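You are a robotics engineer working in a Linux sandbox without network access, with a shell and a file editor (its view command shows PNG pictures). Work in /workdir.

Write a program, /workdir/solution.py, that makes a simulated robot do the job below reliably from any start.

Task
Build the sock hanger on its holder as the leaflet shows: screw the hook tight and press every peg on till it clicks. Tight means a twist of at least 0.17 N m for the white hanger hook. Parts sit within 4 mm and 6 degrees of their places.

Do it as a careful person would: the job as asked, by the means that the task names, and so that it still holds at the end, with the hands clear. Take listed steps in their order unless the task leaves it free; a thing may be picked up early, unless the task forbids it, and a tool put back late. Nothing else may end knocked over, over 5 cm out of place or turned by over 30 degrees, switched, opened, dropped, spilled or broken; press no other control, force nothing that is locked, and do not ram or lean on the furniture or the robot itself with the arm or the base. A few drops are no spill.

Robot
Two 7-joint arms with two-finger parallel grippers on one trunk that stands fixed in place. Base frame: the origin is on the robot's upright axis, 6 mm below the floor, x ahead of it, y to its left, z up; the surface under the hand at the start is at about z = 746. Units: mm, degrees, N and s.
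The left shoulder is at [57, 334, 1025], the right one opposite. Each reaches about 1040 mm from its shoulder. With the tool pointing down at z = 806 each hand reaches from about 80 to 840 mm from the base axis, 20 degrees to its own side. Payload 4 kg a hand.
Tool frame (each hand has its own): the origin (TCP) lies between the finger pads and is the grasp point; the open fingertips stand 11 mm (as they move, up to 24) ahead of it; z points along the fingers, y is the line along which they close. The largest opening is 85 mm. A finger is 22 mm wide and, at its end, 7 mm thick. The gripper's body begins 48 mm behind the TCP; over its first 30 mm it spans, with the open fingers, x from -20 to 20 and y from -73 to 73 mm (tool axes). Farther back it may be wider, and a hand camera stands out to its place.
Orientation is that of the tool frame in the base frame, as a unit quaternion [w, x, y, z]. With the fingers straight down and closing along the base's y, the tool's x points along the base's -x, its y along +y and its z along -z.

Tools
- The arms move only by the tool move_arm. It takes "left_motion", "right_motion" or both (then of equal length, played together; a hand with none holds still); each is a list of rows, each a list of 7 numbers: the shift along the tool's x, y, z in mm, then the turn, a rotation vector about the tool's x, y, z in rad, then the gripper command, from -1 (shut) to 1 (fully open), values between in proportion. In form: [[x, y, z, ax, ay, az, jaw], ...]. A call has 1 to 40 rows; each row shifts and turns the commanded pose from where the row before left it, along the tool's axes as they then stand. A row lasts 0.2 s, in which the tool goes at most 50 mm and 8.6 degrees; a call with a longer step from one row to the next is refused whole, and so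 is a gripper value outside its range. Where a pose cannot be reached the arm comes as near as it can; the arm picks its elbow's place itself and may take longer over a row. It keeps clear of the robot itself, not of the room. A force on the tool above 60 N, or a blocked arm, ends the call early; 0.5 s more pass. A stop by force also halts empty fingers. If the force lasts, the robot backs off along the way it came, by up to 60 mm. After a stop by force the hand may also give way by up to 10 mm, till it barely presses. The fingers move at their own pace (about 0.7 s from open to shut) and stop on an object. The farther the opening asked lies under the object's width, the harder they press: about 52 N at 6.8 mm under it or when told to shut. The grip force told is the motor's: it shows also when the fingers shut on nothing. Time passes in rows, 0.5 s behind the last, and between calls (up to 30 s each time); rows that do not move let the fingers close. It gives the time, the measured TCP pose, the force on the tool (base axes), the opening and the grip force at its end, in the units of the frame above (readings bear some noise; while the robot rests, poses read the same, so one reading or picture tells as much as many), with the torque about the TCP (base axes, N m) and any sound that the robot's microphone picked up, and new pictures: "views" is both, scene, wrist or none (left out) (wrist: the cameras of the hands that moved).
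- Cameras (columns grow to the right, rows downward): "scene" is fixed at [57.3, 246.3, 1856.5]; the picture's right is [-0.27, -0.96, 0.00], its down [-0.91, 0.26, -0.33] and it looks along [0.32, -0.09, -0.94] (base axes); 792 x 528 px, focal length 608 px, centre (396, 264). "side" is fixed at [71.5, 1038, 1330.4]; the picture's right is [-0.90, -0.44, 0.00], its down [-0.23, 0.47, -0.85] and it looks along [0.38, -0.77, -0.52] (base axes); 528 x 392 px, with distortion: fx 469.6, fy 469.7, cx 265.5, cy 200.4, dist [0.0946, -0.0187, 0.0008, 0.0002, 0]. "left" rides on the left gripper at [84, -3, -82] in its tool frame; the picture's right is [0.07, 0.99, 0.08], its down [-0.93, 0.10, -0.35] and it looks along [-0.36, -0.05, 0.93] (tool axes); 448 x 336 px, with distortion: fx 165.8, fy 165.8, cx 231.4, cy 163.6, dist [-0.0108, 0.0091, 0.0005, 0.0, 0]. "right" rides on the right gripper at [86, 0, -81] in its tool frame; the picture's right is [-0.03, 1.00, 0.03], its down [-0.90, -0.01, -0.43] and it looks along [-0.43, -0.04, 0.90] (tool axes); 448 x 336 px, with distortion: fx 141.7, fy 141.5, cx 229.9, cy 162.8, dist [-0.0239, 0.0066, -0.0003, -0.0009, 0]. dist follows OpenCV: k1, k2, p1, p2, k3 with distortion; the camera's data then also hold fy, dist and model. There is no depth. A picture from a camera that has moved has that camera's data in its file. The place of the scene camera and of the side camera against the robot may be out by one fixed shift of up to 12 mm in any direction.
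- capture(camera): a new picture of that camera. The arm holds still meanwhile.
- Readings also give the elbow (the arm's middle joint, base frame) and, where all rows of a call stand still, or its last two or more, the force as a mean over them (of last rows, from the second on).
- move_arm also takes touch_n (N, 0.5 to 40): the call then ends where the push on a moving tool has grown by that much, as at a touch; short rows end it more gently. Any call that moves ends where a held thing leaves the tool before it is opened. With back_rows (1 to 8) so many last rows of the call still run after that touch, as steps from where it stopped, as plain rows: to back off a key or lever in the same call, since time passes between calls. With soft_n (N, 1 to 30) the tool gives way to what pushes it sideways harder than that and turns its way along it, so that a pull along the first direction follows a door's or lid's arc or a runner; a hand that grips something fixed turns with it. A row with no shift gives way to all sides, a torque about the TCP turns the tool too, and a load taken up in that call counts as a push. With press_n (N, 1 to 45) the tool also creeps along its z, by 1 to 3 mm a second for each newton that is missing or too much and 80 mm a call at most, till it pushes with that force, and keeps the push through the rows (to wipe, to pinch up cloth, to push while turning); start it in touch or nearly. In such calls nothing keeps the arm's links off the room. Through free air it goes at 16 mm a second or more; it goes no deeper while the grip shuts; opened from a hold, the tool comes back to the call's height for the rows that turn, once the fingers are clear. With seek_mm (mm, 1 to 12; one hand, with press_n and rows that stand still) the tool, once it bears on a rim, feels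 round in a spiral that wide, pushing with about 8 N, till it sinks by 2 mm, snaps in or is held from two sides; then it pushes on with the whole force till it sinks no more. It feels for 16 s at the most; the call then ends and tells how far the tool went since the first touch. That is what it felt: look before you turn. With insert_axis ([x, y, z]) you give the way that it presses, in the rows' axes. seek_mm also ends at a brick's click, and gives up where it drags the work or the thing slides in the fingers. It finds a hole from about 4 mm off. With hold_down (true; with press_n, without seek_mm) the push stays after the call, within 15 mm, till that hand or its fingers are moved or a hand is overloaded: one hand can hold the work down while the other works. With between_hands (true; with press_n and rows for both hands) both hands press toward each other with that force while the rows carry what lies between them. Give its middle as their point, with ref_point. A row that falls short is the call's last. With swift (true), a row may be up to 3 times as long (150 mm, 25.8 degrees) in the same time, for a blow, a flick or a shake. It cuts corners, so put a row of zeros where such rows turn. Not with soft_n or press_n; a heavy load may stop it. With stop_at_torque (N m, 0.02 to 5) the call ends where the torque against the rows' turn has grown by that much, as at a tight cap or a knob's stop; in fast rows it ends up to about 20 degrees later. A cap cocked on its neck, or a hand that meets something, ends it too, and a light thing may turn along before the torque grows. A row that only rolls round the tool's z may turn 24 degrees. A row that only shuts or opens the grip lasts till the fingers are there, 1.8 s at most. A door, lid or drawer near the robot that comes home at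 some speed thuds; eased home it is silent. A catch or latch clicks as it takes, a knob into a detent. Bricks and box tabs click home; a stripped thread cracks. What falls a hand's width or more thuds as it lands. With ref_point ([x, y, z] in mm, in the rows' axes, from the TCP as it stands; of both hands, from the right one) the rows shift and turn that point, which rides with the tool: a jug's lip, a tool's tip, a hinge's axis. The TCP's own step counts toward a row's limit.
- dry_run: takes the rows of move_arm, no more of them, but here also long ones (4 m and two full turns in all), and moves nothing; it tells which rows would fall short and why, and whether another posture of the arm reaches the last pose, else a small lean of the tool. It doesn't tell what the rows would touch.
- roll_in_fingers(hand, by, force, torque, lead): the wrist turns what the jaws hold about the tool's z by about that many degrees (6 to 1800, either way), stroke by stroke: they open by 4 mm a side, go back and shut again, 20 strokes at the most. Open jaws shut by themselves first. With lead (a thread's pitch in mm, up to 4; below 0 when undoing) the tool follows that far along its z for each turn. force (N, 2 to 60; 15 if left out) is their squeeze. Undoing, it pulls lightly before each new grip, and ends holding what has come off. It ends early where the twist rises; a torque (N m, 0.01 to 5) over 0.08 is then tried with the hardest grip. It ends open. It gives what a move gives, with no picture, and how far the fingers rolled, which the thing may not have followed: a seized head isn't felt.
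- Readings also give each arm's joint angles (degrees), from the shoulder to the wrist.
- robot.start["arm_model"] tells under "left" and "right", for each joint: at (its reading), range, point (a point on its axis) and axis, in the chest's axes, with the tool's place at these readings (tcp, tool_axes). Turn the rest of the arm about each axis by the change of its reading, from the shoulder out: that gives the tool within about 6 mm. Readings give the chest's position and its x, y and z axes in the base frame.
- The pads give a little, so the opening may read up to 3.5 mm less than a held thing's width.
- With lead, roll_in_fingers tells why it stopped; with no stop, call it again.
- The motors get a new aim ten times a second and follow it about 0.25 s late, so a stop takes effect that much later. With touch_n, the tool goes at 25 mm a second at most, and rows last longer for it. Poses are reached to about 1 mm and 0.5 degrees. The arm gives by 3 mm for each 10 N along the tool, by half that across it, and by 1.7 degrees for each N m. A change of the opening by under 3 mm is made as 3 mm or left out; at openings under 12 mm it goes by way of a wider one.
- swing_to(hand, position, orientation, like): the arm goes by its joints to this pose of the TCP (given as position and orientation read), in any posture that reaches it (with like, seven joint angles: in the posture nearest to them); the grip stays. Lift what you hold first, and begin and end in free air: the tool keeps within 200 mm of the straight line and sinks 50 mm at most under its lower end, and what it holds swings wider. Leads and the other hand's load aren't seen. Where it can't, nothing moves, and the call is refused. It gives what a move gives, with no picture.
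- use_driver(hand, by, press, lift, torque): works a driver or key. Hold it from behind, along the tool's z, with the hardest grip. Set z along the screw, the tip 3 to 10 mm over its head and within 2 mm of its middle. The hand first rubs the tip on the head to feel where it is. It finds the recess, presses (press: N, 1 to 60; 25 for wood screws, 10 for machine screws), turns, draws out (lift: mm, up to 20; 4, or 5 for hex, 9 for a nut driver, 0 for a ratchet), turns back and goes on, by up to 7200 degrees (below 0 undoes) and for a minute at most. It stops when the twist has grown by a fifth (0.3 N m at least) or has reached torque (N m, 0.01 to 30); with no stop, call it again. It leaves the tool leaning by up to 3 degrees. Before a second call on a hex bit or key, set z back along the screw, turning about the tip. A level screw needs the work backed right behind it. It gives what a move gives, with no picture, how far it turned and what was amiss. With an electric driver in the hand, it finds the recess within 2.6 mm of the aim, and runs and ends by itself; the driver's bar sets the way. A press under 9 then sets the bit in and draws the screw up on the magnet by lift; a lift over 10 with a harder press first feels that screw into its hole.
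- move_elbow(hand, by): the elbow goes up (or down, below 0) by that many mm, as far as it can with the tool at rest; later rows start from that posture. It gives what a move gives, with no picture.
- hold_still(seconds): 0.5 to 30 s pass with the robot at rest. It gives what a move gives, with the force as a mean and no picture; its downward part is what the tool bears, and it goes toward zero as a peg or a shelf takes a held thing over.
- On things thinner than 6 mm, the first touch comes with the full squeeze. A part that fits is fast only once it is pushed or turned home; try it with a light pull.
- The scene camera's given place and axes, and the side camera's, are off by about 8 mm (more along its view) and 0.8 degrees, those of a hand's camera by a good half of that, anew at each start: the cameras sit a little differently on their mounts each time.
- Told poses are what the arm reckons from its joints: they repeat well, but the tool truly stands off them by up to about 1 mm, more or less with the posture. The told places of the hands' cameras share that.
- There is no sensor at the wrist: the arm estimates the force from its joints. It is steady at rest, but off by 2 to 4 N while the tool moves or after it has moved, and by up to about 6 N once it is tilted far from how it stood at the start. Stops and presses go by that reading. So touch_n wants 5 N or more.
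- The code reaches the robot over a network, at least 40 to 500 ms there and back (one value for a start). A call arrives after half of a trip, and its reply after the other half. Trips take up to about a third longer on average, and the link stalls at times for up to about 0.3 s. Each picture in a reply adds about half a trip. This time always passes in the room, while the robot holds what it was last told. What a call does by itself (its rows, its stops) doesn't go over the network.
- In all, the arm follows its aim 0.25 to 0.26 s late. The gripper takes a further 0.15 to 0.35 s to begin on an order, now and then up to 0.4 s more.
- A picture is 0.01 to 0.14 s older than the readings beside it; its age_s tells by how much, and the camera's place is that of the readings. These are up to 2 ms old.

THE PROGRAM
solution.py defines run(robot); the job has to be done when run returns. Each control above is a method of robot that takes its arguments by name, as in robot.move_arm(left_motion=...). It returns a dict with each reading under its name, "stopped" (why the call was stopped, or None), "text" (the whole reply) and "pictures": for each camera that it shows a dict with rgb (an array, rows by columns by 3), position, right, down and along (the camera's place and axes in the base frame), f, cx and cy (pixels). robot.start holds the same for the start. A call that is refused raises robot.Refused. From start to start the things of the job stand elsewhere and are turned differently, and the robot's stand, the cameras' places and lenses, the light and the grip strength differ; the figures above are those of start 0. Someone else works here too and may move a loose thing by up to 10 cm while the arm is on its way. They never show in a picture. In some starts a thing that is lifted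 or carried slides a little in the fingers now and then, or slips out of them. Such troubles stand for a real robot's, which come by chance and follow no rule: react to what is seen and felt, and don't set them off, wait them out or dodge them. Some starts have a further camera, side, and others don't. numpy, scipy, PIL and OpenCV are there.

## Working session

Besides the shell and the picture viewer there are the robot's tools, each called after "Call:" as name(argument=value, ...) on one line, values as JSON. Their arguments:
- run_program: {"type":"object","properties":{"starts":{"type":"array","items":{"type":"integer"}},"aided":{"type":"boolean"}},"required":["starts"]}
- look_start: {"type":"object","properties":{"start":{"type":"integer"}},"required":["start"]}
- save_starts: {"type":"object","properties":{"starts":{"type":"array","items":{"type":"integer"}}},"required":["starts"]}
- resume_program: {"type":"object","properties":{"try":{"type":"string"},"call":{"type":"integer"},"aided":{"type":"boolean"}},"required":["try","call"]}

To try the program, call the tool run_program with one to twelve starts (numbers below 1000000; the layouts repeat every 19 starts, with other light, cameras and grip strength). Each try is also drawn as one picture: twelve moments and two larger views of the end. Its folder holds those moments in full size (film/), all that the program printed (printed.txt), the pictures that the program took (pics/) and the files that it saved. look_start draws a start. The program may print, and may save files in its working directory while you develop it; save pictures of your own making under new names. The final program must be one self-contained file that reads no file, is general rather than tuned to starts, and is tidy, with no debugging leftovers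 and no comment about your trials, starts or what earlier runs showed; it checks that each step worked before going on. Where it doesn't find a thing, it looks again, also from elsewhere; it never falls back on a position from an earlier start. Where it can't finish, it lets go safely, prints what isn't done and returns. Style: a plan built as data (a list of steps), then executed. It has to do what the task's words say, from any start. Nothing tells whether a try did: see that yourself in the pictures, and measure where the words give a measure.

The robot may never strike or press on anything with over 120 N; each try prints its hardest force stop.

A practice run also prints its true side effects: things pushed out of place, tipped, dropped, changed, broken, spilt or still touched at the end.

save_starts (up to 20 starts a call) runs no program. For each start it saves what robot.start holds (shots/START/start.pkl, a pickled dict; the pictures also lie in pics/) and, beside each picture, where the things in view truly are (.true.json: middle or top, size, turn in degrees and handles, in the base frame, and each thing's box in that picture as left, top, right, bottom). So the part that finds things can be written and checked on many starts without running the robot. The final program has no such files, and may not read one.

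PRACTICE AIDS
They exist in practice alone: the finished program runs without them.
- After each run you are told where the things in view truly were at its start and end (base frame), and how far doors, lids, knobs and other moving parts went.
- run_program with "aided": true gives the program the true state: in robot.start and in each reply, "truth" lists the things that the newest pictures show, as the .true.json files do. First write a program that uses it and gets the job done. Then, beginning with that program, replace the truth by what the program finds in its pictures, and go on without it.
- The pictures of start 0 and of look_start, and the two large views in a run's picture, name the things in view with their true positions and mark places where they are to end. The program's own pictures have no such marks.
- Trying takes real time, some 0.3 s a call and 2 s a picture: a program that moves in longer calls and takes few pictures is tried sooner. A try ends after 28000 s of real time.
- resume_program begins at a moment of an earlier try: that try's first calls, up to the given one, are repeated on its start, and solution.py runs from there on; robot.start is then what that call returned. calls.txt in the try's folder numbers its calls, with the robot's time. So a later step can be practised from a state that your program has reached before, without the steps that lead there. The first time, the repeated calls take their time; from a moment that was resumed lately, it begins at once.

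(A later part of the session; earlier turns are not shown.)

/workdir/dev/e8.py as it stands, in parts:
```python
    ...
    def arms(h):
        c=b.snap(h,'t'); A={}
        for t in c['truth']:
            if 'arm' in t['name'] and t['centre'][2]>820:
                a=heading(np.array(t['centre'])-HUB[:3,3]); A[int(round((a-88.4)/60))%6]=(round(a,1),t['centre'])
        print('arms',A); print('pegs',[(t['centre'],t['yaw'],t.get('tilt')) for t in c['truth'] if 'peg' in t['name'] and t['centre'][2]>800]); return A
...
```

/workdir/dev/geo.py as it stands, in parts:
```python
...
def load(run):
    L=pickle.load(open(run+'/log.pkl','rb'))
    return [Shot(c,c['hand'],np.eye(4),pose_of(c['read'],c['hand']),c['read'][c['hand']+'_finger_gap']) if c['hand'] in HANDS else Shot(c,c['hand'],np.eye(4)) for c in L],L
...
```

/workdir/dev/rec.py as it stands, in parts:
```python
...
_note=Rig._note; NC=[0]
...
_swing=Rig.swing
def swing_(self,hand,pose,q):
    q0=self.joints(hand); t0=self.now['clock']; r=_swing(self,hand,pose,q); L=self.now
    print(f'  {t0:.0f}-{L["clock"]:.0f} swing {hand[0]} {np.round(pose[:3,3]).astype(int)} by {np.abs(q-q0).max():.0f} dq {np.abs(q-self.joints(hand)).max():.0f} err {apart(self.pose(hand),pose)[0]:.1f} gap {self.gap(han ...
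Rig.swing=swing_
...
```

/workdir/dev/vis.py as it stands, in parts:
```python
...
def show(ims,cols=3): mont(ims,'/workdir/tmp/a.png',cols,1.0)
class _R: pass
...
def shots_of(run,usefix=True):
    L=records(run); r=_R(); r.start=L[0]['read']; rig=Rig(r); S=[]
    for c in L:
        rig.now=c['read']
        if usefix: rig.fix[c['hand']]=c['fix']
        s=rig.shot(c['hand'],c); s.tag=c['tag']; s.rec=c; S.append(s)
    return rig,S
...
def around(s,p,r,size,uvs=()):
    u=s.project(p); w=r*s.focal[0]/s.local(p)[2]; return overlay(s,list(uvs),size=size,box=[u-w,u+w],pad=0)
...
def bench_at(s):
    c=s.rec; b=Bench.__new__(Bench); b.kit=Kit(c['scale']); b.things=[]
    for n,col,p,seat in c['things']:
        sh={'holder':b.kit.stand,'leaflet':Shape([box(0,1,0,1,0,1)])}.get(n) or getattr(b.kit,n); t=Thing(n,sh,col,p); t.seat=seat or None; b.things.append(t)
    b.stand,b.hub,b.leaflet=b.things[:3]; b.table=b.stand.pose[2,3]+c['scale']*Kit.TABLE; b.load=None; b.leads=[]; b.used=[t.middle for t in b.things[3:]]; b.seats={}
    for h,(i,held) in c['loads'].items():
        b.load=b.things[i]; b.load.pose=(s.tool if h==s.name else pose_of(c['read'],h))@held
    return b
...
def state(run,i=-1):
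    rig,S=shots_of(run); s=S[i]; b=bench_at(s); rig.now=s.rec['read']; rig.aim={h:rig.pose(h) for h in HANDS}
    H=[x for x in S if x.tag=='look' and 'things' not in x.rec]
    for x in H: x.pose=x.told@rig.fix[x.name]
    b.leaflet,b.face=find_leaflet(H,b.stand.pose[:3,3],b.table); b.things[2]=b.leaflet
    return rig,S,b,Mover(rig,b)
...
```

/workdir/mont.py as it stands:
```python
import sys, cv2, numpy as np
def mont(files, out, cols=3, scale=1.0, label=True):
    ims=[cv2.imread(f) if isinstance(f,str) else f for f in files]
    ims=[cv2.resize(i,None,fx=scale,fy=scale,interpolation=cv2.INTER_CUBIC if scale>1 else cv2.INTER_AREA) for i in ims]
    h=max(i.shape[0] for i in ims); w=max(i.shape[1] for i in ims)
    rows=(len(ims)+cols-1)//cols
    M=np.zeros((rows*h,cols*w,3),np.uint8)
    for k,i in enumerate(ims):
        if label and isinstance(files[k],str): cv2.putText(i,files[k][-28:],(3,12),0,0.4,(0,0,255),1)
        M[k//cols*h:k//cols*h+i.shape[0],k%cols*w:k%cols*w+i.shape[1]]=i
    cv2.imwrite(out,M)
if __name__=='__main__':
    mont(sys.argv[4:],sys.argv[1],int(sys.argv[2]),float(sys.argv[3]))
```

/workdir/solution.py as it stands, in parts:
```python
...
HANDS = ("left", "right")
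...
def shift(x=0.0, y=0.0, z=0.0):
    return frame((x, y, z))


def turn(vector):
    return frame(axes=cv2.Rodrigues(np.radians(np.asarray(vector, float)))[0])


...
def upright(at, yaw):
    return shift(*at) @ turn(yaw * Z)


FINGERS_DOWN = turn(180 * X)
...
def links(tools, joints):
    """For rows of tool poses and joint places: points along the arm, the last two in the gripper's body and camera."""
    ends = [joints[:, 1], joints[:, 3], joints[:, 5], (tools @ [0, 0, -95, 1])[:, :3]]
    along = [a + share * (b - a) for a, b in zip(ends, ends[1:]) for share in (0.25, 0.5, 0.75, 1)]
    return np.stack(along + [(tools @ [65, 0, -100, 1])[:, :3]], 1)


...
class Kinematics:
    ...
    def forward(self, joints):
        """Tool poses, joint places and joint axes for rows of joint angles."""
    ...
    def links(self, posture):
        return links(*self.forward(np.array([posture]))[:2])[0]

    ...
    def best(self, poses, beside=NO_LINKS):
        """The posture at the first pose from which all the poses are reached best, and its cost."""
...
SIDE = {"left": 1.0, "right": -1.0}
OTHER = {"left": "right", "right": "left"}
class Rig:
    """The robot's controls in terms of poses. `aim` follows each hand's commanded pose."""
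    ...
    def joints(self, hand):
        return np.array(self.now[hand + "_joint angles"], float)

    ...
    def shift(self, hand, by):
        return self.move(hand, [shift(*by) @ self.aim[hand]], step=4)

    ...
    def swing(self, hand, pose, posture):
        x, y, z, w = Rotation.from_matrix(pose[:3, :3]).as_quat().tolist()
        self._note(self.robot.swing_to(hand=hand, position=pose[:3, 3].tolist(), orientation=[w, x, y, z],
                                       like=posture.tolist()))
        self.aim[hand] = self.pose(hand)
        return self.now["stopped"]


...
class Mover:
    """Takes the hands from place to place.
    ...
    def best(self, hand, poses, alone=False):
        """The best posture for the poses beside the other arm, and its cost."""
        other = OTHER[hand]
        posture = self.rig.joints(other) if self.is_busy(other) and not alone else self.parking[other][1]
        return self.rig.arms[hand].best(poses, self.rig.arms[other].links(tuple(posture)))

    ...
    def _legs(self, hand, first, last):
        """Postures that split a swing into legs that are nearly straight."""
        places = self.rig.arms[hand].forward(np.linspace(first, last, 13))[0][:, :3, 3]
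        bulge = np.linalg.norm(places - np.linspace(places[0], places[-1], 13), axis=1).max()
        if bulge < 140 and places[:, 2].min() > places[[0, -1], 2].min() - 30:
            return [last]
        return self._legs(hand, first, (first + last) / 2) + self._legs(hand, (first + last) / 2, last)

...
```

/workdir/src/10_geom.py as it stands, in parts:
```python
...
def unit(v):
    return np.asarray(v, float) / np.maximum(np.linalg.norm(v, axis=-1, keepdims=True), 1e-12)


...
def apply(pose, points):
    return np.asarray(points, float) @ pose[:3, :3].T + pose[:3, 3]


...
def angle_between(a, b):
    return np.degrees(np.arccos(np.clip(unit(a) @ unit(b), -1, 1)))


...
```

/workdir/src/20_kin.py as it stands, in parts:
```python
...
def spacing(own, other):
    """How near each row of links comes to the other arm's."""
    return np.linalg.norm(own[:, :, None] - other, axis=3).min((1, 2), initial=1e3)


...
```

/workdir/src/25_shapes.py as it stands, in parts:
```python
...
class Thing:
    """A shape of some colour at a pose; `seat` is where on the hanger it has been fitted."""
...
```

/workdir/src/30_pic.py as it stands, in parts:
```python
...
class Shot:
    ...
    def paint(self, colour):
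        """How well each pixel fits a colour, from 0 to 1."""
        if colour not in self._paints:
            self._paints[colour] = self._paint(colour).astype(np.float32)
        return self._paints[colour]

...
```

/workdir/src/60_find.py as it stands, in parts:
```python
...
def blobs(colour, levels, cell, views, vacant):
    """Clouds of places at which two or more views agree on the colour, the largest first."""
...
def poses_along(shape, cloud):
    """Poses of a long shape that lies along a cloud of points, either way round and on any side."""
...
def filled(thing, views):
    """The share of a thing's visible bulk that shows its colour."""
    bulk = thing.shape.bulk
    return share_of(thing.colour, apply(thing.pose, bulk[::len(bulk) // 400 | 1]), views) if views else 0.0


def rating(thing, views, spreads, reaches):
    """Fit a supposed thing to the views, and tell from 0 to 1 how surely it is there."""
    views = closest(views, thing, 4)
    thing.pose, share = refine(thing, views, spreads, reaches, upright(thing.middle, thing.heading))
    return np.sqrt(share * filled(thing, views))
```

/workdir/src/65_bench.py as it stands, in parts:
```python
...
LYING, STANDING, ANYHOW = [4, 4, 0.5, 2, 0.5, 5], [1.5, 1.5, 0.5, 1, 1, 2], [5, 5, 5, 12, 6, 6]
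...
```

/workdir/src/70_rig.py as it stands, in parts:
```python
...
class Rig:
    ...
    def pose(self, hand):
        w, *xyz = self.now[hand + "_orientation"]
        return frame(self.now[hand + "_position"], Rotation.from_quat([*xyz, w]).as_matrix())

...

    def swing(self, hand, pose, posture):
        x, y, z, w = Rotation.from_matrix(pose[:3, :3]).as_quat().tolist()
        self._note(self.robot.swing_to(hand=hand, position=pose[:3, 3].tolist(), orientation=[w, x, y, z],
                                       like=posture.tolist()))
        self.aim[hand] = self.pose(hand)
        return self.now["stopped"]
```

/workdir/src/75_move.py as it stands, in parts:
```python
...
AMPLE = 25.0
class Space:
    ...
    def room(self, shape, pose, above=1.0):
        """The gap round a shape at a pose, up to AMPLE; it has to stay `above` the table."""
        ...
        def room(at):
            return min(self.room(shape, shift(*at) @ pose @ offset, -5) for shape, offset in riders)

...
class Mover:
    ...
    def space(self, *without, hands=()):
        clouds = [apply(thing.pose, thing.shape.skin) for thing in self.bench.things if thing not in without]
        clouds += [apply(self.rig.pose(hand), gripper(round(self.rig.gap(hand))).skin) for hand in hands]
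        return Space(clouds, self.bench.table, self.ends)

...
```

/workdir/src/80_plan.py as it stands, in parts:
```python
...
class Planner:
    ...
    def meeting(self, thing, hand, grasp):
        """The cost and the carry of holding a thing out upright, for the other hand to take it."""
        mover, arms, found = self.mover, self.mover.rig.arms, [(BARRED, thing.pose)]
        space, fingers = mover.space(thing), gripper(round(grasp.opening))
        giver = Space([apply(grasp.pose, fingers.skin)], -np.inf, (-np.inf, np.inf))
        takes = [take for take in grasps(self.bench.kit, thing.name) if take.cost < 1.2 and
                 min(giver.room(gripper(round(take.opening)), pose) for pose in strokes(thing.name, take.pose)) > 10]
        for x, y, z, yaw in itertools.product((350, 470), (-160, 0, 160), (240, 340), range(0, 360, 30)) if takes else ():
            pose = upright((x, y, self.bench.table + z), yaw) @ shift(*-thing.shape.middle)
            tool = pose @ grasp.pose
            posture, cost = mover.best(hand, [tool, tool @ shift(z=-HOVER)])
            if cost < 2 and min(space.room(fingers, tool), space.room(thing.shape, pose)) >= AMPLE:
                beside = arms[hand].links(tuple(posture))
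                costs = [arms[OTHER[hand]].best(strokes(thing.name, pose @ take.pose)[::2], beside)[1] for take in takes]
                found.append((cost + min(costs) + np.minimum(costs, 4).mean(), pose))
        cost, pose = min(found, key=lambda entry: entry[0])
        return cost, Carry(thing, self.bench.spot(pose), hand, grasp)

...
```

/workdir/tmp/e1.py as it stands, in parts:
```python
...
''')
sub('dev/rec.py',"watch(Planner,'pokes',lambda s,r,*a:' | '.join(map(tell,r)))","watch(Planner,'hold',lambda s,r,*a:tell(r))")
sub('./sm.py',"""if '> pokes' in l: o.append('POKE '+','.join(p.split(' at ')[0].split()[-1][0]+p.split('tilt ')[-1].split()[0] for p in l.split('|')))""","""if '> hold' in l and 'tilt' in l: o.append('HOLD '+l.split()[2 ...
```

Call:
resume_program(try="024_start26", call=139, aided=true)

```text
start 26: the program ran to its end; ended at 1356 s after 504 calls; force stops 0; side effects: none; picture: runs/027_start26/film.png
truly, at the start (base frame, mm): teal hanger arm middle [312.0, 390.0, 750.0], turned -171.0 degrees; teal hanger arm middle [257.0, 66.0, 750.0], turned -128.0 degrees; teal hanger arm middle [306.0, 330.0, 750.0], turned -8.0 degrees; teal hanger arm middle [579.0, -57.0, 750.0], turned -62.0 degrees; teal hanger arm middle [544.0, 183.0, 750.0], turned 156.0 degrees; teal hanger arm middle [483.0, 387.0, 750.0], turned 111.0 degrees; white hanger hook middle [358.0, 223.0, 771.0], turned -14.0 degrees; pink sock peg middle [365.0, -275.0, 786.0], turned -94.0 degrees; pink sock peg middle [492.0, -243.0, 786.0], turned -105.0 degrees; pink sock peg middle [370.0, -174.0, 786.0], turned -94.0 degrees; pink sock peg middle [554.0, -207.0, 786.0], turned -105.0 degrees; pink sock peg middle [541.0, -256.0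, 786.0], turned -102.0 degrees; pink sock peg middle [319.0, -172.0, 786.0], turned -94.0 degrees; yellow sock peg middle [367.0, -225.0, 786.0], turned -93.0 degrees; yellow sock peg middle [567.0, -158.0, 786.0], turned -103.0 degrees; yellow sock peg middle [317.0, -222.0, 786.0], turned -93.0 degrees
truly, at the end (base frame, mm): teal hanger arm middle [347.0, 73.0, 840.0], turned 147.0 degrees; teal hanger arm middle [344.0, -9.0, 840.0], turned -153.0 degrees; teal hanger arm middle [414.0, -52.0, 840.0], turned -91.0 degrees; teal hanger arm middle [486.0, -14.0, 840.0], turned -31.0 degrees; teal hanger arm middle [419.0, 110.0, 840.0], turned 87.0 degrees; teal hanger arm middle [488.0, 67.0, 840.0], turned 28.0 degrees; white hanger hook middle [416.0, 29.0, 904.0], turned 140.0 degrees; pink sock peg middle [425.0, 121.0, 814.0], turned 87.0 degrees; pink sock peg middle [499.0, 68.0, 814.0], turned 29.0 degrees; pink sock peg middle [409.0, -63.0, 814.0], turned -90.0 degrees; pink sock peg middle [492.0, -24.0, 814.0], turned -31.0 degrees; pink sock peg middle [340.0, 82.0, 814.0], turned 148.0 degrees; pink sock peg middle [332.0, -9.0, 814.0], turned -154.0 degrees; yellow sock peg middle [538.0, 89.0, 814.0], turned 28.0 degrees; yellow sock peg middle [303.0, 106.0, 814.0], turned 150.0 degrees; yellow sock peg middle [530.0, -46.0, 814.0], turned -30.0 degrees
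The hanger is built.
```

```bash
cd /workdir; head -24 runs/027_start26/out.txt | cut -c1-200; grep -c REFUSED runs/027_start26/out.txt
```

```text
  pic 0 init_
STEP set the hook on the hub 0 cpu 1 call 0
 > choose left at [357.1, 223.4, 770.7] to [415.2, 29.3, 859.3] hub tilt 84 w 8
  313 move l [466  58 902] err [-0.1, 0.0, -0.1] 0.0 F[1.3, -0.5, 0.1] Tz -0.18 gap 18.9 
  314 move l [466  58 937] err [0.3, -0.6, 0.1] 0.1 F[0.2, 0.7, 0.3] Tz -0.15 gap 18.9 
  314-329 swing l [386 216 919] by 278 dq 1 err 0.4 gap 18.9 [50, 25, 45, 108, -19, 66, -163] 
  330 move l [386 216 849] err [-0.4, -0.8, 0.1] 0.3 F[1.0, -0.2, 0.6] Tz 0.04 gap 18.9 
  pic 1 hover
 > confirm true[-0.3, -0.4, 0.4] 180 t94 [0.5, 0.2, 0.0, 0.5, -0.2, -0.0] q0.99
  334 move l [386 216 805] err [0.1, 0.1, 0.9] 0.3 F[1.0, 0.6, -1.2] Tz 0.13 gap 18.9 touch_n=9 
  335 move l [386 216 805] err [0.1, -0.1, 0.1] 0.0 F[1.0, 0.5, -0.9] Tz 0.11 gap 8.1 
  336 move l [386 216 830] err [0.4, 0.4, -0.2] 0.3 F[1.3, -0.2, 0.0] Tz -0.15 gap 8.1 
  337 move l [386 216 855] err [-0.0, 0.2, 0.1] 0.3 F[1.5, -0.2, -0.5] Tz -0.25 gap 8.1 
  339 move l [386 216 995] err [-0.5, 0.2, 0.0] 0.3 F[0.9, 1.0, -0.3] Tz 0.02 gap 8.1 
  339-343 swing l [359 110 964] by 67 dq 0 err 0.6 gap 8.1 [27, 31, 26, 99, -41, 89, -101] 
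  343-347 swing l [ 429   64 1059] by 65 dq 0 err 0.3 gap 8.1 [-3, 42, 0, 99, -67, 100, -36] 
  348 move l [429  64 989] err [0.2, -0.1, 0.2] 0.5 F[-0.8, -3.0, -4.8] Tz 0.06 gap 8.1 
  350 move l [429  64 954] err [-0.1, -0.1, 0.2] 0.4 F[-0.5, -1.3, -5.0] Tz 0.13 gap 8.1 
  pic 2 sight_load
 > sight_load true[0.0, 1.2, -0.1] 179 t0 [-0.2, -0.8, 0.0, 0.0, 0.2, 0.1] q0.90
 > sight  [-0.1, 0.3, 0.0] q0.91
  354 move l [429  64 934] err [-0.5, 0.1, 4.8] 0.2 F[0.4, -1.9, -4.4] Tz -0.05 gap 8.1 touch_n=6 stopped in row 12 (left hand): the force on 
 > lower True [0.4, -0.3, -0.1, 0.1, -0.2, 0.0]
  355 move l [428  64 938] err [0.1, 0.0, 0.0] 0.0 F[0.5, -2.0, -4.8] Tz -0.05 gap 19.2 
0
```

```bash
cd /workdir && cat > tmp/x4.py <<'E'

import pickle,time
def run(robot):
    rig=Rig(robot); rng=np.random.default_rng(0); log=[]; t0=time.time()
    def go(h,q):
        q0=rig.joints(h)
        try: st=rig.swing(h,rig.arms[h].forward(q[None])[0][0],q); ok=True
        except robot.Refused as e: ok=False; st=str(e)
        log.append((h,q0,q,ok,rig.joints(h),rig.joints(OTHER[h]),st)); return ok
    def to(h,q,d=0):
        for leg in Mover._legs(M,h,rig.joints(h),q):
            if not go(h,leg):
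                for k in range(4):
                    q0=rig.joints(h)
                    if not (go(h,(q0+leg)/2) or go(h,(3*q0+leg)/4)): return False
                    if go(h,leg): break
                else: return False
        return True
    M=Mover.__new__(Mover); M.rig=rig
    park={h:rig.arms[h].best([shift(400,SIDE[h]*450,1146)@FINGERS_DOWN])[0] for h in HANDS}
    for h in HANDS: to(h,park[h])
    for h in ('right','left'):
        n=0
        while n<22:
            p=upright((rng.choice([350,470]),rng.choice([-160,0,160]),rng.uniform(1030,1130)),rng.uniform(0,360))@turn(rng.choice([-1,1])*rng.uniform(60,115)*Y)@turn(rng.uniform(-20,20)*Z)@FINGERS_DOWN
            q,c=rig.arms[h].best([p],rig.arms[OTHER[h]].links(tuple(park[OTHER[h]])))
            if c<2 and rig.arms[h].forward(np.linspace(rig.joints(h),q,20))[0][:,2,3].min()>990: to(h,q); n+=1
        to(h,park[h])
    pickle.dump((robot.start,log),open('sw.pkl','wb'))
    print(len(log),sum(not l[3] for l in log))
E
cat src/*.py tmp/x4.py > solution.py
```

```text
(no output)
```

Call:
run_program(starts=[26], aided=true)

```text
start 26: the program ran to its end; ended at 320 s after 84 calls; force stops 0; side effects: none; picture: runs/028_start26/film.png
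truly, at the start (base frame, mm): teal hanger arm middle [312.0, 390.0, 750.0], turned -171.0 degrees; teal hanger arm middle [257.0, 66.0, 750.0], turned -128.0 degrees; teal hanger arm middle [306.0, 330.0, 750.0], turned -8.0 degrees; teal hanger arm middle [579.0, -57.0, 750.0], turned -62.0 degrees; teal hanger arm middle [544.0, 183.0, 750.0], turned 156.0 degrees; teal hanger arm middle [483.0, 387.0, 750.0], turned 111.0 degrees; white hanger hook middle [358.0, 223.0, 771.0], turned -14.0 degrees; pink sock peg middle [365.0, -275.0, 786.0], turned -94.0 degrees; pink sock peg middle [492.0, -243.0, 786.0], turned -105.0 degrees; pink sock peg middle [370.0, -174.0, 786.0], turned -94.0 degrees; pink sock peg middle [554.0, -207.0, 786.0], turned -105.0 degrees; pink sock peg middle [541.0, -256.0, 786.0], turned -102.0 degrees; pink sock peg middle [319.0, -172.0, 786.0], turned -94.0 degrees; yellow sock peg middle [367.0, -225.0, 786.0], turned -93.0 degrees; yellow sock peg middle [567.0, -158.0, 786.0], turned -103.0 degrees; yellow sock peg middle [317.0, -222.0, 786.0], turned -93.0 degrees
truly, at the end (base frame, mm): teal hanger arm middle [312.0, 390.0, 750.0], turned -171.0 degrees; teal hanger arm middle [257.0, 66.0, 750.0], turned -128.0 degrees; teal hanger arm middle [306.0, 330.0, 750.0], turned -8.0 degrees; teal hanger arm middle [579.0, -57.0, 750.0], turned -62.0 degrees; teal hanger arm middle [544.0, 183.0, 750.0], turned 156.0 degrees; teal hanger arm middle [483.0, 387.0, 750.0], turned 111.0 degrees; white hanger hook middle [358.0, 223.0, 771.0], turned -14.0 degrees; pink sock peg middle [365.0, -275.0, 786.0], turned -94.0 degrees; pink sock peg middle [492.0, -243.0, 786.0], turned -105.0 degrees; pink sock peg middle [370.0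, -174.0, 786.0], turned -94.0 degrees; pink sock peg middle [554.0, -207.0, 786.0], turned -105.0 degrees; pink sock peg middle [541.0, -256.0, 786.0], turned -102.0 degrees; pink sock peg middle [319.0, -172.0, 786.0], turned -94.0 degrees; yellow sock peg middle [367.0, -225.0, 786.0], turned -93.0 degrees; yellow sock peg middle [567.0, -158.0, 786.0], turned -103.0 degrees; yellow sock peg middle [317.0, -222.0, 786.0], turned -93.0 degrees
84 23
```

```bash
cd /workdir && cat > tmp/m2.py <<'E'
exec(open('/workdir/dev/vis.py').read())
st,log=pickle.load(open('/workdir/runs/028_start26/sw.pkl','rb')); r=_R(); r.start=st; rig=Rig(r)
for h,q0,q1,ok,qe,qo,msg in log:
    P,J,_=rig.arms[h].forward(np.linspace(q0,q1,21)); p=P[:,:3,3]
    sink=p[[0,-1],2].min()-p[:,2].min(); d=unit(p[-1]-p[0]); off=np.linalg.norm(np.cross(p-p[0],d),axis=1).max()
    cam=(P@[85,0,-85,1])[:,2]
    print(h[0],'ok' if ok else 'NO',np.round(q1).astype(int).tolist(),np.round(p[-1]).astype(int).tolist(),f'sink {sink:.0f} off {off:.0f} cam {cam[[0,-1]].min()-cam.min():.0f} el {J[[0,-1],3,2].min()-J[:,3,2].min():.0f} wr {J[[0,-1],5,2].min()-J[:,5,2].min():.0f} wz {J[:,5,2].min():.0f} t{angle_between(P[-1,:3,2],-Z):.0f}', f'dq {np.abs(qe-q1).max():.0f}' if ok else '')
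E
OMP_NUM_THREADS=1 python tmp/m2.py
```

```text
l ok [-20, 6, 0, 81, 0, 92, 20] [400, 450, 1146] sink 1 off 26 cam 1 el 0 wr 1 wz 1447 t0 dq 2
r ok [-20, 6, 0, 81, 0, 92, 20] [400, -450, 1146] sink 1 off 29 cam 1 el 0 wr 1 wz 1437 t0 dq 4
r ok [60, 16, 0, 118, 70, 69, 35] [470, -160, 1060] sink 0 off 52 cam 0 el 0 wr 0 wz 1207 t62 dq 2
r ok [73, 39, 16, 105, 71, 98, 55] [470, -160, 1124] sink 0 off 19 cam 8 el 0 wr 0 wz 1099 t95 dq 1
r ok [43, 24, -30, 120, 86, 83, 58] [473, -100, 1070] sink 2 off 29 cam 9 el 0 wr 0 wz 1099 t70 dq 0
r ok [14, 8, -75, 135, 100, 68, 62] [352, 1, 1127] sink 0 off 12 cam 0 el 0 wr 0 wz 1174 t73 dq 3
r ok [90, 41, 0, 118, 108, 86, 35] [350, 160, 1067] sink 13 off 50 cam 1 el 0 wr 0 wz 1053 t93 dq 1
r NO [73, 54, 25, 92, 63, 105, 32] [470, -160, 1110] sink 0 off 54 cam 0 el 0 wr 1 wz 1035 t104 
r ok [81, 47, 12, 104, 86, 95, 34] [471, -12, 1100] sink 0 off 17 cam 0 el 0 wr 0 wz 1038 t102 dq 1
r ok [73, 54, 25, 92, 63, 105, 32] [470, -160, 1110] sink 0 off 11 cam 0 el 0 wr 1 wz 1035 t104 dq 0
r ok [73, 25, -23, 140, 100, 89, -2] [350, 0, 1072] sink 0 off 31 cam 9 el 0 wr 0 wz 1037 t82 dq 0
r NO [82, 45, 14, 118, 101, 94, 25] [470, 0, 1121] sink 0 off 18 cam 11 el 0 wr 0 wz 1028 t108 
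r ok [78, 35, -5, 129, 100, 92, 12] [419, 0, 1081] sink 0 off 4 cam 0 el 0 wr 0 wz 1071 t92 dq 1
r ok [82, 45, 14, 118, 101, 94, 25] [470, 0, 1121] sink 0 off 6 cam 0 el 0 wr 0 wz 1028 t108 dq 0
r ok [76, 37, 0, 80, 70, 72, 76] [470, 160, 1086] sink 9 off 30 cam 10 el 0 wr 0 wz 1029 t65 dq 0
r ok [75, 36, 0, 95, 85, 62, 69] [470, 160, 1050] sink 0 off 4 cam 0 el 0 wr 0 wz 1161 t69 dq 0
r ok [88, 50, 27, 102, 45, 101, -145] [350, -160, 1054] sink 30 off 61 cam 21 el 0 wr 0 wz 1042 t92 dq 1
r NO [104, 57, 24, 84, 72, 89, 58] [350, 160, 1069] sink 0 off 35 cam 4 el 0 wr 0 wz 1029 t97 
r NO [97, 53, 26, 93, 58, 95, -43] [385, -10, 1056] sink 0 off 9 cam 0 el 0 wr 0 wz 1035 t94 
r ok [93, 52, 27, 97, 51, 97, -93] [375, -89, 1054] sink 0 off 2 cam 0 el 0 wr 0 wz 1039 t93 dq 0
r NO [104, 57, 24, 84, 72, 89, 58] [350, 160, 1069] sink 0 off 20 cam 4 el 0 wr 0 wz 1029 t97 
r NO [98, 54, 25, 90, 62, 93, -18] [383, 32, 1058] sink 0 off 5 cam 0 el 0 wr 0 wz 1034 t95 
r NO [95, 53, 26, 94, 57, 96, -55] [384, -30, 1055] sink 0 off 1 cam 0 el 0 wr 0 wz 1036 t94 
r ok [91, 47, 0, 139, 98, 104, -19] [350, 0, 1066] sink 0 off 28 cam 0 el 0 wr 7 wz 990 t103 dq 0
r ok [79, 53, 0, 83, 90, 89, -122] [470, 160, 1050] sink 15 off 22 cam 1 el 0 wr 7 wz 990 t89 dq 0
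r ok [68, 44, 28, 74, 41, 103, -136] [470, -160, 1094] sink 0 off 41 cam 0 el 0 wr 0 wz 1053 t71 dq 0
r NO [91, 50, 26, 121, 100, 85, 171] [470, 0, 1087] sink 0 off 43 cam 115 el 0 wr 0 wz 999 t106 
r NO [79, 47, 27, 98, 71, 94, 17] [492, -121, 1126] sink 0 off 13 cam 0 el 0 wr 0 wz 1074 t100 
r ok [74, 46, 28, 86, 56, 98, -60] [482, -155, 1113] sink 0 off 4 cam 0 el 0 wr 0 wz 1130 t87 dq 0
r NO [91, 50, 26, 121, 100, 85, 171] [470, 0, 1087] sink 0 off 29 cam 116 el 0 wr 0 wz 999 t106 
r NO [82, 48, 27, 104, 78, 91, 55] [494, -94, 1126] sink 0 off 7 cam 3 el 0 wr 0 wz 1049 t104 
r ok [78, 47, 27, 95, 67, 95, -2] [490, -132, 1124] sink 0 off 2 cam 0 el 0 wr 0 wz 1086 t97 dq 1
r ok [91, 50, 26, 121, 100, 85, 171] [470, 0, 1087] sink 0 off 18 cam 31 el 0 wr 0 wz 999 t106 dq 1
r ok [85, 37, 48, 80, 24, 109, 59] [350, -160, 1124] sink 0 off 81 cam 10 el 0 wr 0 wz 1000 t61 dq 3
r ok [97, 31, 19, 123, 63, 98, -150] [350, -160, 1127] sink 2 off 28 cam 5 el 0 wr 0 wz 1110 t93 dq 0
r ok [92, 17, 0, 131, 90, 79, -149] [350, 0, 1111] sink 1 off 24 cam 4 el 0 wr 0 wz 1109 t81 dq 2
r ok [72, 25, 0, 110, 80, 70, 63] [470, 0, 1079] sink 0 off 4 cam 2 el 0 wr 0 wz 1161 t70 dq 1
r ok [89, 46, 0, 103, 69, 103, -148] [350, 0, 1050] sink 0 off 12 cam 13 el 0 wr 0 wz 1045 t91 dq 1
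r NO [76, 56, 0, 101, 113, 95, 20] [470, 160, 1043] sink 0 off 13 cam 0 el 0 wr 0 wz 971 t103 
r ok [83, 51, 1, 102, 91, 98, -64] [422, 80, 1055] sink 0 off 3 cam 0 el 0 wr 0 wz 1009 t99 dq 0
r ok [76, 56, 0, 101, 113, 95, 20] [470, 160, 1043] sink 0 off 4 cam 0 el 0 wr 0 wz 971 t103 dq 1
r ok [91, 55, 0, 123, 85, 105, 167] [350, 0, 1033] sink 13 off 18 cam 4 el 0 wr 0 wz 953 t105 dq 1
r ok [-20, 6, 0, 81, 0, 92, 20] [400, -450, 1146] sink 0 off 86 cam 54 el 0 wr 0 wz 955 t0 dq 3
l ok [35, 32, 13, 96, 27, 98, -64] [365, 342, 1015] sink 0 off 14 cam 1 el 0 wr 0 wz 1189 t56 dq 0
l NO [89, 58, 23, 110, 53, 104, -147] [350, 160, 1062] sink 1 off 9 cam 0 el 0 wr 0 wz 954 t111 
l ok [62, 45, 18, 103, 40, 101, -105] [366, 278, 1028] sink 1 off 4 cam 0 el 0 wr 0 wz 1062 t84 dq 0
l NO [89, 58, 23, 110, 53, 104, -147] [350, 160, 1062] sink 0 off 6 cam 0 el 0 wr 0 wz 954 t111 
l ok [75, 52, 21, 106, 46, 102, -126] [364, 226, 1044] sink 0 off 1 cam 0 el 0 wr 0 wz 1004 t97 dq 1
l ok [89, 58, 23, 110, 53, 104, -147] [350, 160, 1062] sink 0 off 2 cam 0 el 0 wr 0 wz 954 t111 dq 1
l NO [95, 63, 11, 136, 94, 108, -1] [350, 0, 1048] sink 0 off 31 cam 0 el 0 wr 1 wz 918 t115 
l ok [93, 61, 18, 123, 74, 105, -74] [368, 91, 1082] sink 0 off 8 cam 0 el 0 wr 0 wz 924 t121 dq 1
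l NO [95, 63, 11, 136, 94, 108, -1] [350, 0, 1048] sink 0 off 8 cam 0 el 0 wr 2 wz 918 t115 
l NO [94, 62, 15, 129, 84, 106, -37] [365, 46, 1071] sink 0 off 2 cam 0 el 0 wr 0 wz 918 t120 
l NO [94, 62, 17, 126, 79, 105, -56] [368, 69, 1078] sink 0 off 1 cam 0 el 0 wr 0 wz 919 t121 
l ok [64, 47, 0, 137, 98, 105, 159] [470, 160, 1076] sink 0 off 6 cam 54 el 0 wr 0 wz 922 t105 dq 1
l ok [74, 41, 0, 108, 93, 99, 33] [470, 0, 1118] sink 0 off 9 cam 4 el 0 wr 0 wz 996 t99 dq 1
l ok [73, 49, 27, 88, 56, 101, 48] [470, 160, 1101] sink 0 off 16 cam 0 el 0 wr 1 wz 1069 t92 dq 1
l ok [60, 34, 0, 101, 61, 89, 28] [470, 160, 1042] sink 0 off 11 cam 1 el 0 wr 0 wz 1091 t70 dq 1
l ok [63, 36, 0, 106, 75, 103, 26] [470, 160, 1124] sink 0 off 5 cam 0 el 0 wr 0 wz 1121 t91 dq 0
l ok [74, 44, 0, 104, 85, 94, 18] [470, 0, 1064] sink 0 off 8 cam 0 el 0 wr 0 wz 1059 t91 dq 0
l ok [83, 38, 16, 104, 47, 101, -125] [350, 160, 1068] sink 0 off 18 cam 0 el 0 wr 0 wz 1060 t81 dq 1
l ok [86, 33, 0, 100, 59, 90, -121] [350, 0, 1048] sink 0 off 12 cam 2 el 0 wr 0 wz 1117 t68 dq 0
l ok [65, 31, 0, 120, 78, 83, -158] [470, 160, 1049] sink 0 off 12 cam 0 el 0 wr 0 wz 1112 t78 dq 0
l ok [72, 22, 0, 105, 47, 98, -151] [350, 160, 1090] sink 0 off 11 cam 0 el 0 wr 0 wz 1113 t63 dq 0
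l ok [35, -10, -43, 134, 68, 66, -136] [349, 160, 1121] sink 2 off 23 cam 0 el 0 wr 0 wz 1233 t65 dq 0
l ok [6, 15, -44, 107, 23, 86, -13] [299, 226, 1011] sink 0 off 33 cam 0 el 0 wr 0 wz 1250 t26 dq 2
l ok [-23, 40, -46, 80, -22, 107, 111] [350, 160, 1106] sink 2 off 40 cam 7 el 0 wr 0 wz 1258 t61 dq 2
l ok [11, 12, 0, 114, -81, 54, -52] [470, 0, 1109] sink 9 off 74 cam 0 el 0 wr 6 wz 1243 t63 dq 2
l ok [-21, 47, -27, 71, -40, 104, 114] [470, 160, 1084] sink 0 off 5 cam 0 el 0 wr 0 wz 1188 t71 dq 2
l ok [-26, 69, -44, 68, -35, 106, -71] [470, 160, 1038] sink 0 off 2 cam 0 el 0 wr 0 wz 1030 t92 dq 1
l ok [-43, 29, -20, 132, -68, 91, 145] [350, 160, 1116] sink 0 off 12 cam 0 el 0 wr 0 wz 1028 t92 dq 1
l ok [0, 48, -13, 103, -70, 102, -25] [350, 0, 1089] sink 0 off 18 cam 0 el 0 wr 0 wz 1036 t100 dq 22
l NO [48, 47, -3, 113, 5, 112, 75] [146, 265, 1027] sink 1 off 115 cam 26 el 0 wr 0 wz 1014 t93 
l ok [32, 47, 3, 108, -35, 114, 27] [131, 98, 1035] sink 0 off 32 cam 1 el 0 wr 0 wz 1023 t92 dq 0
l NO [48, 47, -3, 113, 5, 112, 75] [146, 265, 1027] sink 1 off 32 cam 0 el 0 wr 0 wz 1014 t93 
l ok [40, 47, 0, 111, -15, 113, 51] [107, 191, 1027] sink 0 off 8 cam 0 el 0 wr 0 wz 1018 t92 dq 2
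l NO [48, 47, -3, 113, 5, 112, 75] [146, 265, 1027] sink 1 off 8 cam 0 el 0 wr 0 wz 1014 t93 
l ok [43, 47, -3, 112, -5, 112, 62] [119, 233, 1026] sink 0 off 2 cam 0 el 0 wr 0 wz 1015 t92 dq 2
l NO [48, 47, -3, 113, 5, 112, 75] [146, 265, 1027] sink 0 off 2 cam 0 el 0 wr 0 wz 1014 t93 
l ok [45, 47, -4, 113, 0, 112, 67] [131, 250, 1026] sink 0 off 1 cam 0 el 0 wr 0 wz 1015 t92 dq 2
l NO [48, 47, -3, 113, 5, 112, 75] [146, 265, 1027] sink 0 off 1 cam 0 el 0 wr 0 wz 1014 t93 
l ok [-26, 61, -47, 85, -33, 109, -69] [350, 160, 1090] sink 22 off 73 cam 57 el 0 wr 2 wz 1014 t94 dq 1
l ok [-15, 18, 0, 103, -62, 84, 116] [470, 160, 1122] sink 8 off 45 cam 0 el 0 wr 0 wz 1070 t63 dq 2
l ok [-20, 6, 0, 81, 0, 92, 20] [400, 450, 1146] sink 24 off 35 cam 32 el 0 wr 0 wz 1267 t0 dq 2
```

```bash
cd /workdir && cat > tmp/m2.py <<'E'
exec(open('/workdir/dev/vis.py').read())
st,log=pickle.load(open('/workdir/runs/028_start26/sw.pkl','rb')); r=_R(); r.start=st; rig=Rig(r)
_,S,b,m=state('024_start26',42); leaf=apply(b.leaflet.pose,b.leaflet.shape.skin); print(leaf.min(0),leaf.max(0)); T=cKDTree(leaf)
for h,q0,q1,ok,qe,qo,msg in log[:56]:
    P,J,_=rig.arms[h].forward(np.linspace(q0,q1,21)); p=P[:,:3,3]; L=links(P,J); d=T.query(L)[0].min(1)
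    o=spacing(L,rig.arms[OTHER[h]].links(tuple(qo)))
    print(h[0],'ok' if ok else 'NO',np.round(J[-1,5]).astype(int).tolist(),np.round(p[-1]).astype(int).tolist(),f'leaf {d[0]:.0f} {d.min():.0f} {d[-1]:.0f} other {o.min():.0f} xz {P[0,2,0]:.1f} {P[-1,2,0]:.1f}')
E
OMP_NUM_THREADS=1 python tmp/m2.py
```

```text
[677.53 -92.02 739.46] [ 884.76  344.65 1008.46]
l ok [400, 450, 1456] [400, 450, 1146] leaf 470 428 451 other 342 xz 0.0 -0.0
r ok [400, -450, 1456] [400, -450, 1146] leaf 478 477 580 other 582 xz -0.0 0.0
r ok [229, -33, 1207] [470, -160, 1060] leaf 579 410 434 other 405 xz -0.0 -0.8
r ok [266, 71, 1099] [470, -160, 1124] leaf 434 411 418 other 333 xz -0.9 -1.0
r ok [195, -14, 1175] [473, -100, 1070] leaf 418 412 444 other 333 xz -1.0 -0.9
r ok [78, -112, 1216] [352, 1, 1127] leaf 444 444 558 other 375 xz -0.9 -0.9
r ok [58, 60, 1053] [350, 160, 1067] leaf 557 485 495 other 270 xz -0.9 -1.0
r NO [338, 110, 1036] [470, -160, 1110] leaf 496 357 357 other 266 xz -1.0 -1.0
r ok [193, 110, 1038] [471, -12, 1100] leaf 496 397 397 other 266 xz -1.0 -1.0
r ok [338, 110, 1036] [470, -160, 1110] leaf 397 357 357 other 276 xz -1.0 -1.0
r ok [54, -79, 1113] [350, 0, 1072] leaf 358 358 532 other 316 xz -1.0 -0.9
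r NO [178, 44, 1028] [470, 0, 1121] leaf 532 402 402 other 329 xz -0.9 -0.9
r ok [110, -6, 1071] [419, 0, 1081] leaf 532 456 456 other 352 xz -0.9 -1.0
r ok [178, 44, 1028] [470, 0, 1121] leaf 456 402 402 other 329 xz -1.0 -0.9
r ok [192, 187, 1219] [470, 160, 1086] leaf 402 400 452 other 191 xz -0.9 -0.9
r ok [182, 138, 1161] [470, 160, 1050] leaf 452 429 429 other 192 xz -0.9 -0.9
r ok [215, 119, 1042] [350, -160, 1054] leaf 428 389 488 other 232 xz -0.9 1.0
r NO [50, 224, 1029] [350, 160, 1069] leaf 488 446 495 other 154 xz 1.0 -1.0
r NO [141, 179, 1035] [385, -10, 1056] leaf 488 446 446 other 198 xz 1.0 -0.1
r ok [180, 151, 1039] [375, -89, 1054] leaf 488 472 472 other 236 xz 1.0 0.7
r NO [50, 224, 1029] [350, 160, 1069] leaf 472 445 495 other 154 xz 0.7 -1.0
r NO [120, 193, 1034] [383, 32, 1058] leaf 472 445 448 other 182 xz 0.7 -0.5
r NO [151, 173, 1036] [384, -30, 1055] leaf 472 449 449 other 207 xz 0.7 0.1
r ok [53, -53, 997] [350, 0, 1066] leaf 472 463 489 other 236 xz 0.7 -0.9
r ok [165, 215, 1054] [470, 160, 1050] leaf 489 421 421 other 174 xz -0.9 1.0
r ok [400, 123, 1197] [470, -160, 1094] leaf 421 391 405 other 175 xz 1.0 0.9
r NO [174, 27, 999] [470, 0, 1087] leaf 405 355 429 other 315 xz 0.9 0.9
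r NO [286, 104, 1074] [492, -121, 1126] leaf 405 355 362 other 320 xz 0.9 -0.9
r ok [344, 122, 1130] [482, -155, 1113] leaf 405 375 375 other 330 xz 0.9 0.4
r NO [174, 27, 999] [470, 0, 1087] leaf 375 355 429 other 315 xz 0.4 0.9
r NO [257, 90, 1049] [494, -94, 1126] leaf 375 355 392 other 315 xz 0.4 -0.9
r ok [301, 110, 1086] [490, -132, 1124] leaf 375 355 356 other 325 xz 0.4 -0.7
r ok [174, 27, 999] [470, 0, 1087] leaf 356 356 429 other 315 xz -0.7 0.9
r ok [330, 109, 1276] [350, -160, 1124] leaf 429 429 491 other 309 xz 0.9 -0.9
r ok [103, 25, 1110] [350, -160, 1127] leaf 491 471 555 other 284 xz -0.9 1.0
r ok [48, -43, 1161] [350, 0, 1111] leaf 555 546 568 other 315 xz 1.0 1.0
r ok [184, 50, 1188] [470, 0, 1079] leaf 568 449 449 other 314 xz 1.0 -0.9
r ok [70, 133, 1045] [350, 0, 1050] leaf 449 445 522 other 222 xz -0.9 1.0
r NO [171, 128, 971] [470, 160, 1043] leaf 522 365 365 other 222 xz 1.0 -1.0
r ok [121, 135, 1009] [422, 80, 1055] leaf 522 451 451 other 222 xz 1.0 0.0
r ok [171, 128, 971] [470, 160, 1043] leaf 451 365 365 other 242 xz 0.0 -1.0
r ok [52, 24, 954] [350, 0, 1033] leaf 364 364 508 other 272 xz -1.0 0.9
r ok [400, -450, 1456] [400, -450, 1146] leaf 508 438 580 other 319 xz 0.9 0.0
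l ok [482, 114, 1189] [365, 342, 1015] leaf 451 354 360 other 568 xz 0.0 0.1
l NO [187, -80, 954] [350, 160, 1062] leaf 360 360 479 other 292 xz 0.1 0.9
l ok [359, -30, 1062] [366, 278, 1028] leaf 360 360 410 other 416 xz 0.1 0.7
l NO [187, -80, 954] [350, 160, 1062] leaf 411 411 479 other 292 xz 0.7 0.9
l ok [274, -67, 1004] [364, 226, 1044] leaf 411 411 448 other 341 xz 0.7 0.9
l ok [187, -80, 954] [350, 160, 1062] leaf 447 447 479 other 292 xz 0.9 0.9
l NO [74, 53, 919] [350, 0, 1048] leaf 480 445 451 other 291 xz 0.9 -0.9
l ok [125, -17, 924] [368, 91, 1082] leaf 480 458 458 other 291 xz 0.9 -0.2
l NO [74, 53, 919] [350, 0, 1048] leaf 458 444 451 other 303 xz -0.2 -0.9
l NO [97, 18, 918] [365, 46, 1071] leaf 458 445 445 other 304 xz -0.2 -0.8
l NO [111, 1, 919] [368, 69, 1078] leaf 458 449 449 other 304 xz -0.2 -0.5
l ok [183, 75, 998] [470, 160, 1076] leaf 458 411 418 other 305 xz -0.2 0.9
l ok [179, -94, 1071] [470, 0, 1118] leaf 418 413 415 other 274 xz 0.9 -1.0
```

```bash
cd /workdir && cat dev/ed.py && python - <<'E'
import sys; sys.path.insert(0,'dev')
from ed import *
s=open('src/70_rig.py').read()
i=s.index('    def swing(')
s=s[:i]+'''    def swing(self, hand, pose, posture, halvings=3):
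        """Go to a pose by the joints; where the robot finds no way for the whole, it often does for the halves."""
        x, y, z, w = Rotation.from_matrix(pose[:3, :3]).as_quat().tolist()
        try:
            self._note(self.robot.swing_to(hand=hand, position=pose[:3, 3].tolist(), orientation=[w, x, y, z],
                                           like=posture.tolist()))
        except self.robot.Refused:
            if not halvings:
                raise
            half = (self.joints(hand) + posture) / 2
            return (self.swing(hand, self.arms[hand].forward(half[None])[0][0], half, halvings - 1)
                    or self.swing(hand, pose, posture, halvings - 1))
        self.aim[hand] = self.pose(hand)
        return self.now["stopped"]


'''
open('src/70_rig.py','w').write(s)
s=open('dev/rec.py').read()
s=s.replace("def swing_(self,hand,pose,q):","def swing_(self,hand,pose,q,*a):").replace("r=_swing(self,hand,pose,q);","r=_swing(self,hand,pose,q,*a);").replace("swing {hand[0]} {np","swing{a or \"\"} {hand[0]} {np")
open('dev/rec.py','w').write(s)
s=open('src/80_plan.py').read()
s=s.replace("""            if cost < 2 and min(space.room(fingers, tool), space.room(thing.shape, pose)) >= AMPLE:""","""            off_trunk = apply(tool, -arms[hand].hand * Z)[0] > 220
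            if cost < 2 and off_trunk and min(space.room(fingers, tool), space.room(thing.shape, pose)) >= AMPLE:""")
open('src/80_plan.py','w').write(s)
E
grep -n "search_round\|Could not\|STEP\|lower" runs/026_start29/out.txt | tail -22 | cut -c1-170; grep -n "search_round" -B14 runs/026_start29/out.txt | grep "pic\|search_round" | tail -40 | cut -c1-100 | tr '\n' ';'
```

```text
def sub(f,a,b,n=1):
    f='/workdir/src/'+f+'.py' if '/' not in f else f
    s=open(f).read(); assert a in s,(f,a); open(f,'w').write(s.replace(a,b) if n==0 else s.replace(a,b,n))
def block(f,a,b,new):
    f='/workdir/src/'+f+'.py' if '/' not in f else f
    s=open(f).read(); i=s.index(a); j=s.index(b,i+1) if b else len(s); open(f,'w').write(s[:i]+new+s[j:])
153: > search_round [430.4, 269.7, 760.6] [] peg true[-0.6, 0.8, 0.2] 1 t90 False
162: > lower False [0.6, -4.8, 0.2, 0.2, -0.1, -0.1]
175: > search_round [529.6, 341.6, 755.7] [] peg true[-0.5, 0.4, 0.5] -1 t90 False
199: > lower True [-0.2, 0.0, -0.3, -0.1, -0.2, -0.1]
205:STEP press on inner peg 3 0 cpu 82 call 167
220:Could not press on inner peg 3 yet: FORCED DROP 0.36
223:STEP press on inner peg 3 1 cpu 85 call 181
236: > search_round [391.9, -166.2, 835.0] [] peg true[-0.0, -0.8, 0.1] 1 t86 False
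246:Could not press on inner peg 3 yet: it found no way there; nothing moved
253: > lower True [-0.2, 0.0, 0.2, -0.1, -0.1, -0.0]
257:STEP press on inner peg 3 2 cpu 101 call 211
270: > search_round [391.5, 281.5, 755.0] [('peg', 'pink', 1)] peg true[0.2, -0.3, -0.1] -4 t0 True
302: > search_round [390.0, 273.2, 752.4] [('peg', 'pink', 1)] peg true[0.2, -0.3, -0.1] -4 t0 True
312: > search_round [416.1, -302.4, 805.0] [('peg', 'pink', 1)] peg true[0.2, -0.3, -0.1] -4 t0 True
313:Could not press on inner peg 3 yet: not found: 1 peg
315:STEP press on inner peg 3 3 cpu 108 call 262
346: > search_round [392.0, 276.4, 753.3] [('peg', 'pink', 1)] peg true[0.2, -0.3, -0.1] -4 t0 True
359: > search_round [417.9, 67.5, 805.0] [('peg', 'pink', 1)] peg true[0.2, -0.3, -0.1] -4 t0 True
360:Could not press on inner peg 3 yet: not found: 1 peg
362:STEP press on inner peg 3 4 cpu 114 call 303
396: > search_round [427.0, 75.0, 805.0] [('peg', 'pink', 1)] peg true[0.2, -0.3, -0.1] -4 t0 True
397:Could not press on inner peg 3 yet: not found: 1 peg
175: > search_round [529.6, 341.6, 755.7] [] peg true[-0.5, 0.4, 0.5] -1 t90 False;228-  pic 35 look;230-  pic 36 look;233-  pic 37 look;235-  pic 38 look;236: > search_round [391.9, -166.2, 835.0] [] peg true[-0.0, -0.8, 0.1] 1 t86 False;263-  pic 39 look;265-  pic 40 look;267-  pic 41 look;269-  pic 42 look;270: > search_round [391.5, 281.5, 755.0] [('peg', 'pink', 1)] peg true[0.2, -0.3, -0.1] -4 t0 True;288-  pic 49 look;290-  pic 50 look;295-  pic 51 look;297-  pic 52 look;299-  pic 53 look;301-  pic 54 look;302: > search_round [390.0, 273.2, 752.4] [('peg', 'pink', 1)] peg true[0.2, -0.3, -0.1] -4 t0 True;306-  pic 55 look;308-  pic 56 look;311-  pic 57 look;312: > search_round [416.1, -302.4, 805.0] [('peg', 'pink', 1)] peg true[0.2, -0.3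, -0.1] -4 t0 True;333-  pic 64 look;335-  pic 65 look;339-  pic 66 look;341-  pic 67 look;343-  pic 68 look;345-  pic 69 look;346: > search_round [392.0, 276.4, 753.3] [('peg', 'pink', 1)] peg true[0.2, -0.3, -0.1] -4 t0 True;351-  pic 70 look;353-  pic 71 look;356-  pic 72 look;358-  pic 73 look;359: > search_round [417.9, 67.5, 805.0] [('peg', 'pink', 1)] peg true[0.2, -0.3, -0.1] -4 t0 True;383-  pic 81 look;388-  pic 82 look;390-  pic 83 look;393-  pic 84 look;395-  pic 85 look;396: > search_round [427.0, 75.0, 805.0] [('peg', 'pink', 1)] peg true[0.2, -0.3, -0.1] -4 t0 True;
```

```bash
cd /workdir && cat > tmp/m3.py <<'E'
exec(open('/workdir/dev/vis.py').read())
rig,S=shots_of('026_start29'); p=np.array([391.5,281.5,755]); ims=[]
for s in S[39:43]:
    ims.append(around(s,p,70,300))
b=bench_at(S[39]); b.views(S[39:43])
for s in S[39:43]:
    rgb=s.rgb; pa=s.paint('pink'); s.rgb=np.dstack([pa]*3)*255; ims.append(around(s,p,70,300)); s.rgb=rgb
show(ims,4)
print([ (t['centre'],t['yaw'],t.get('tilt')) for t in S[40].rec['truth'] if np.linalg.norm(t['centre']-p)<50])
views=b.views(S[39:43]); shape=b.kit.peg
near=lambda P:P[np.linalg.norm((P-p)[:,:2],axis=1)<190]
bl=list(blobs('pink',b.table+np.arange(3,140,4),3,views,near)); print([(len(x),x.mean(0)) for x in bl])
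for pose in poses_along(shape,bl[0]):
    t=Thing('peg',shape,'pink',pose); r=rating(t,views,ANYHOW,[8,6,4,3,2,1.5]); print(f'{r:.2f}',t.middle,t.pose[2,:3],f'{filled(t,views):.2f}')
E
OMP_NUM_THREADS=1 python tmp/m3.py
```

```text
[([391.0, 287.0, 754.0], 40.0, 85)]
[(90, array([417.22, 311.45, 757.03])), (42, array([418.42,  99.1 , 839.63])), (26, array([401.34, 285.37, 750.93])), (20, array([409.58, 116.65, 856.81]))]
0.33 [418.74 315.67 759.11] [-0.09  0.46  0.88] 0.44
0.29 [414.32 314.99 756.9 ] [0.16 0.43 0.89] 0.41
0.31 [412.51 312.36 758.98] [0.27 0.13 0.95] 0.43
0.28 [410.08 309.25 757.47] [0.31 0.01 0.95] 0.42
0.33 [413.84 308.21 749.66] [ 0.07 -0.1   0.99] 0.41
0.29 [417.88 306.66 763.01] [-0.16 -0.03  0.99] 0.48
0.27 [422.18 313.02 755.14] [-0.35  0.11  0.93] 0.39
0.30 [419.87 308.77 759.18] [-0.23  0.41  0.88] 0.46
0.32 [414.41 307.24 752.68] [-0.14 -0.47 -0.87] 0.42
0.31 [418.17 308.54 748.9 ] [ 0.17 -0.41 -0.9 ] 0.45
0.30 [422.69 308.97 755.61] [ 0.3  -0.2  -0.93] 0.41
0.31 [420.88 310.62 752.62] [ 0.26  0.03 -0.97] 0.41
0.33 [420.66 314.77 756.44] [ 0.16  0.17 -0.97] 0.43
0.29 [417.85 313.1  748.68] [-0.23  0.17 -0.96] 0.38
0.34 [412.71 311.59 747.84] [-0.29 -0.03 -0.96] 0.39
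0.31 [411.3  311.72 755.7 ] [-0.43 -0.24 -0.87] 0.40
```

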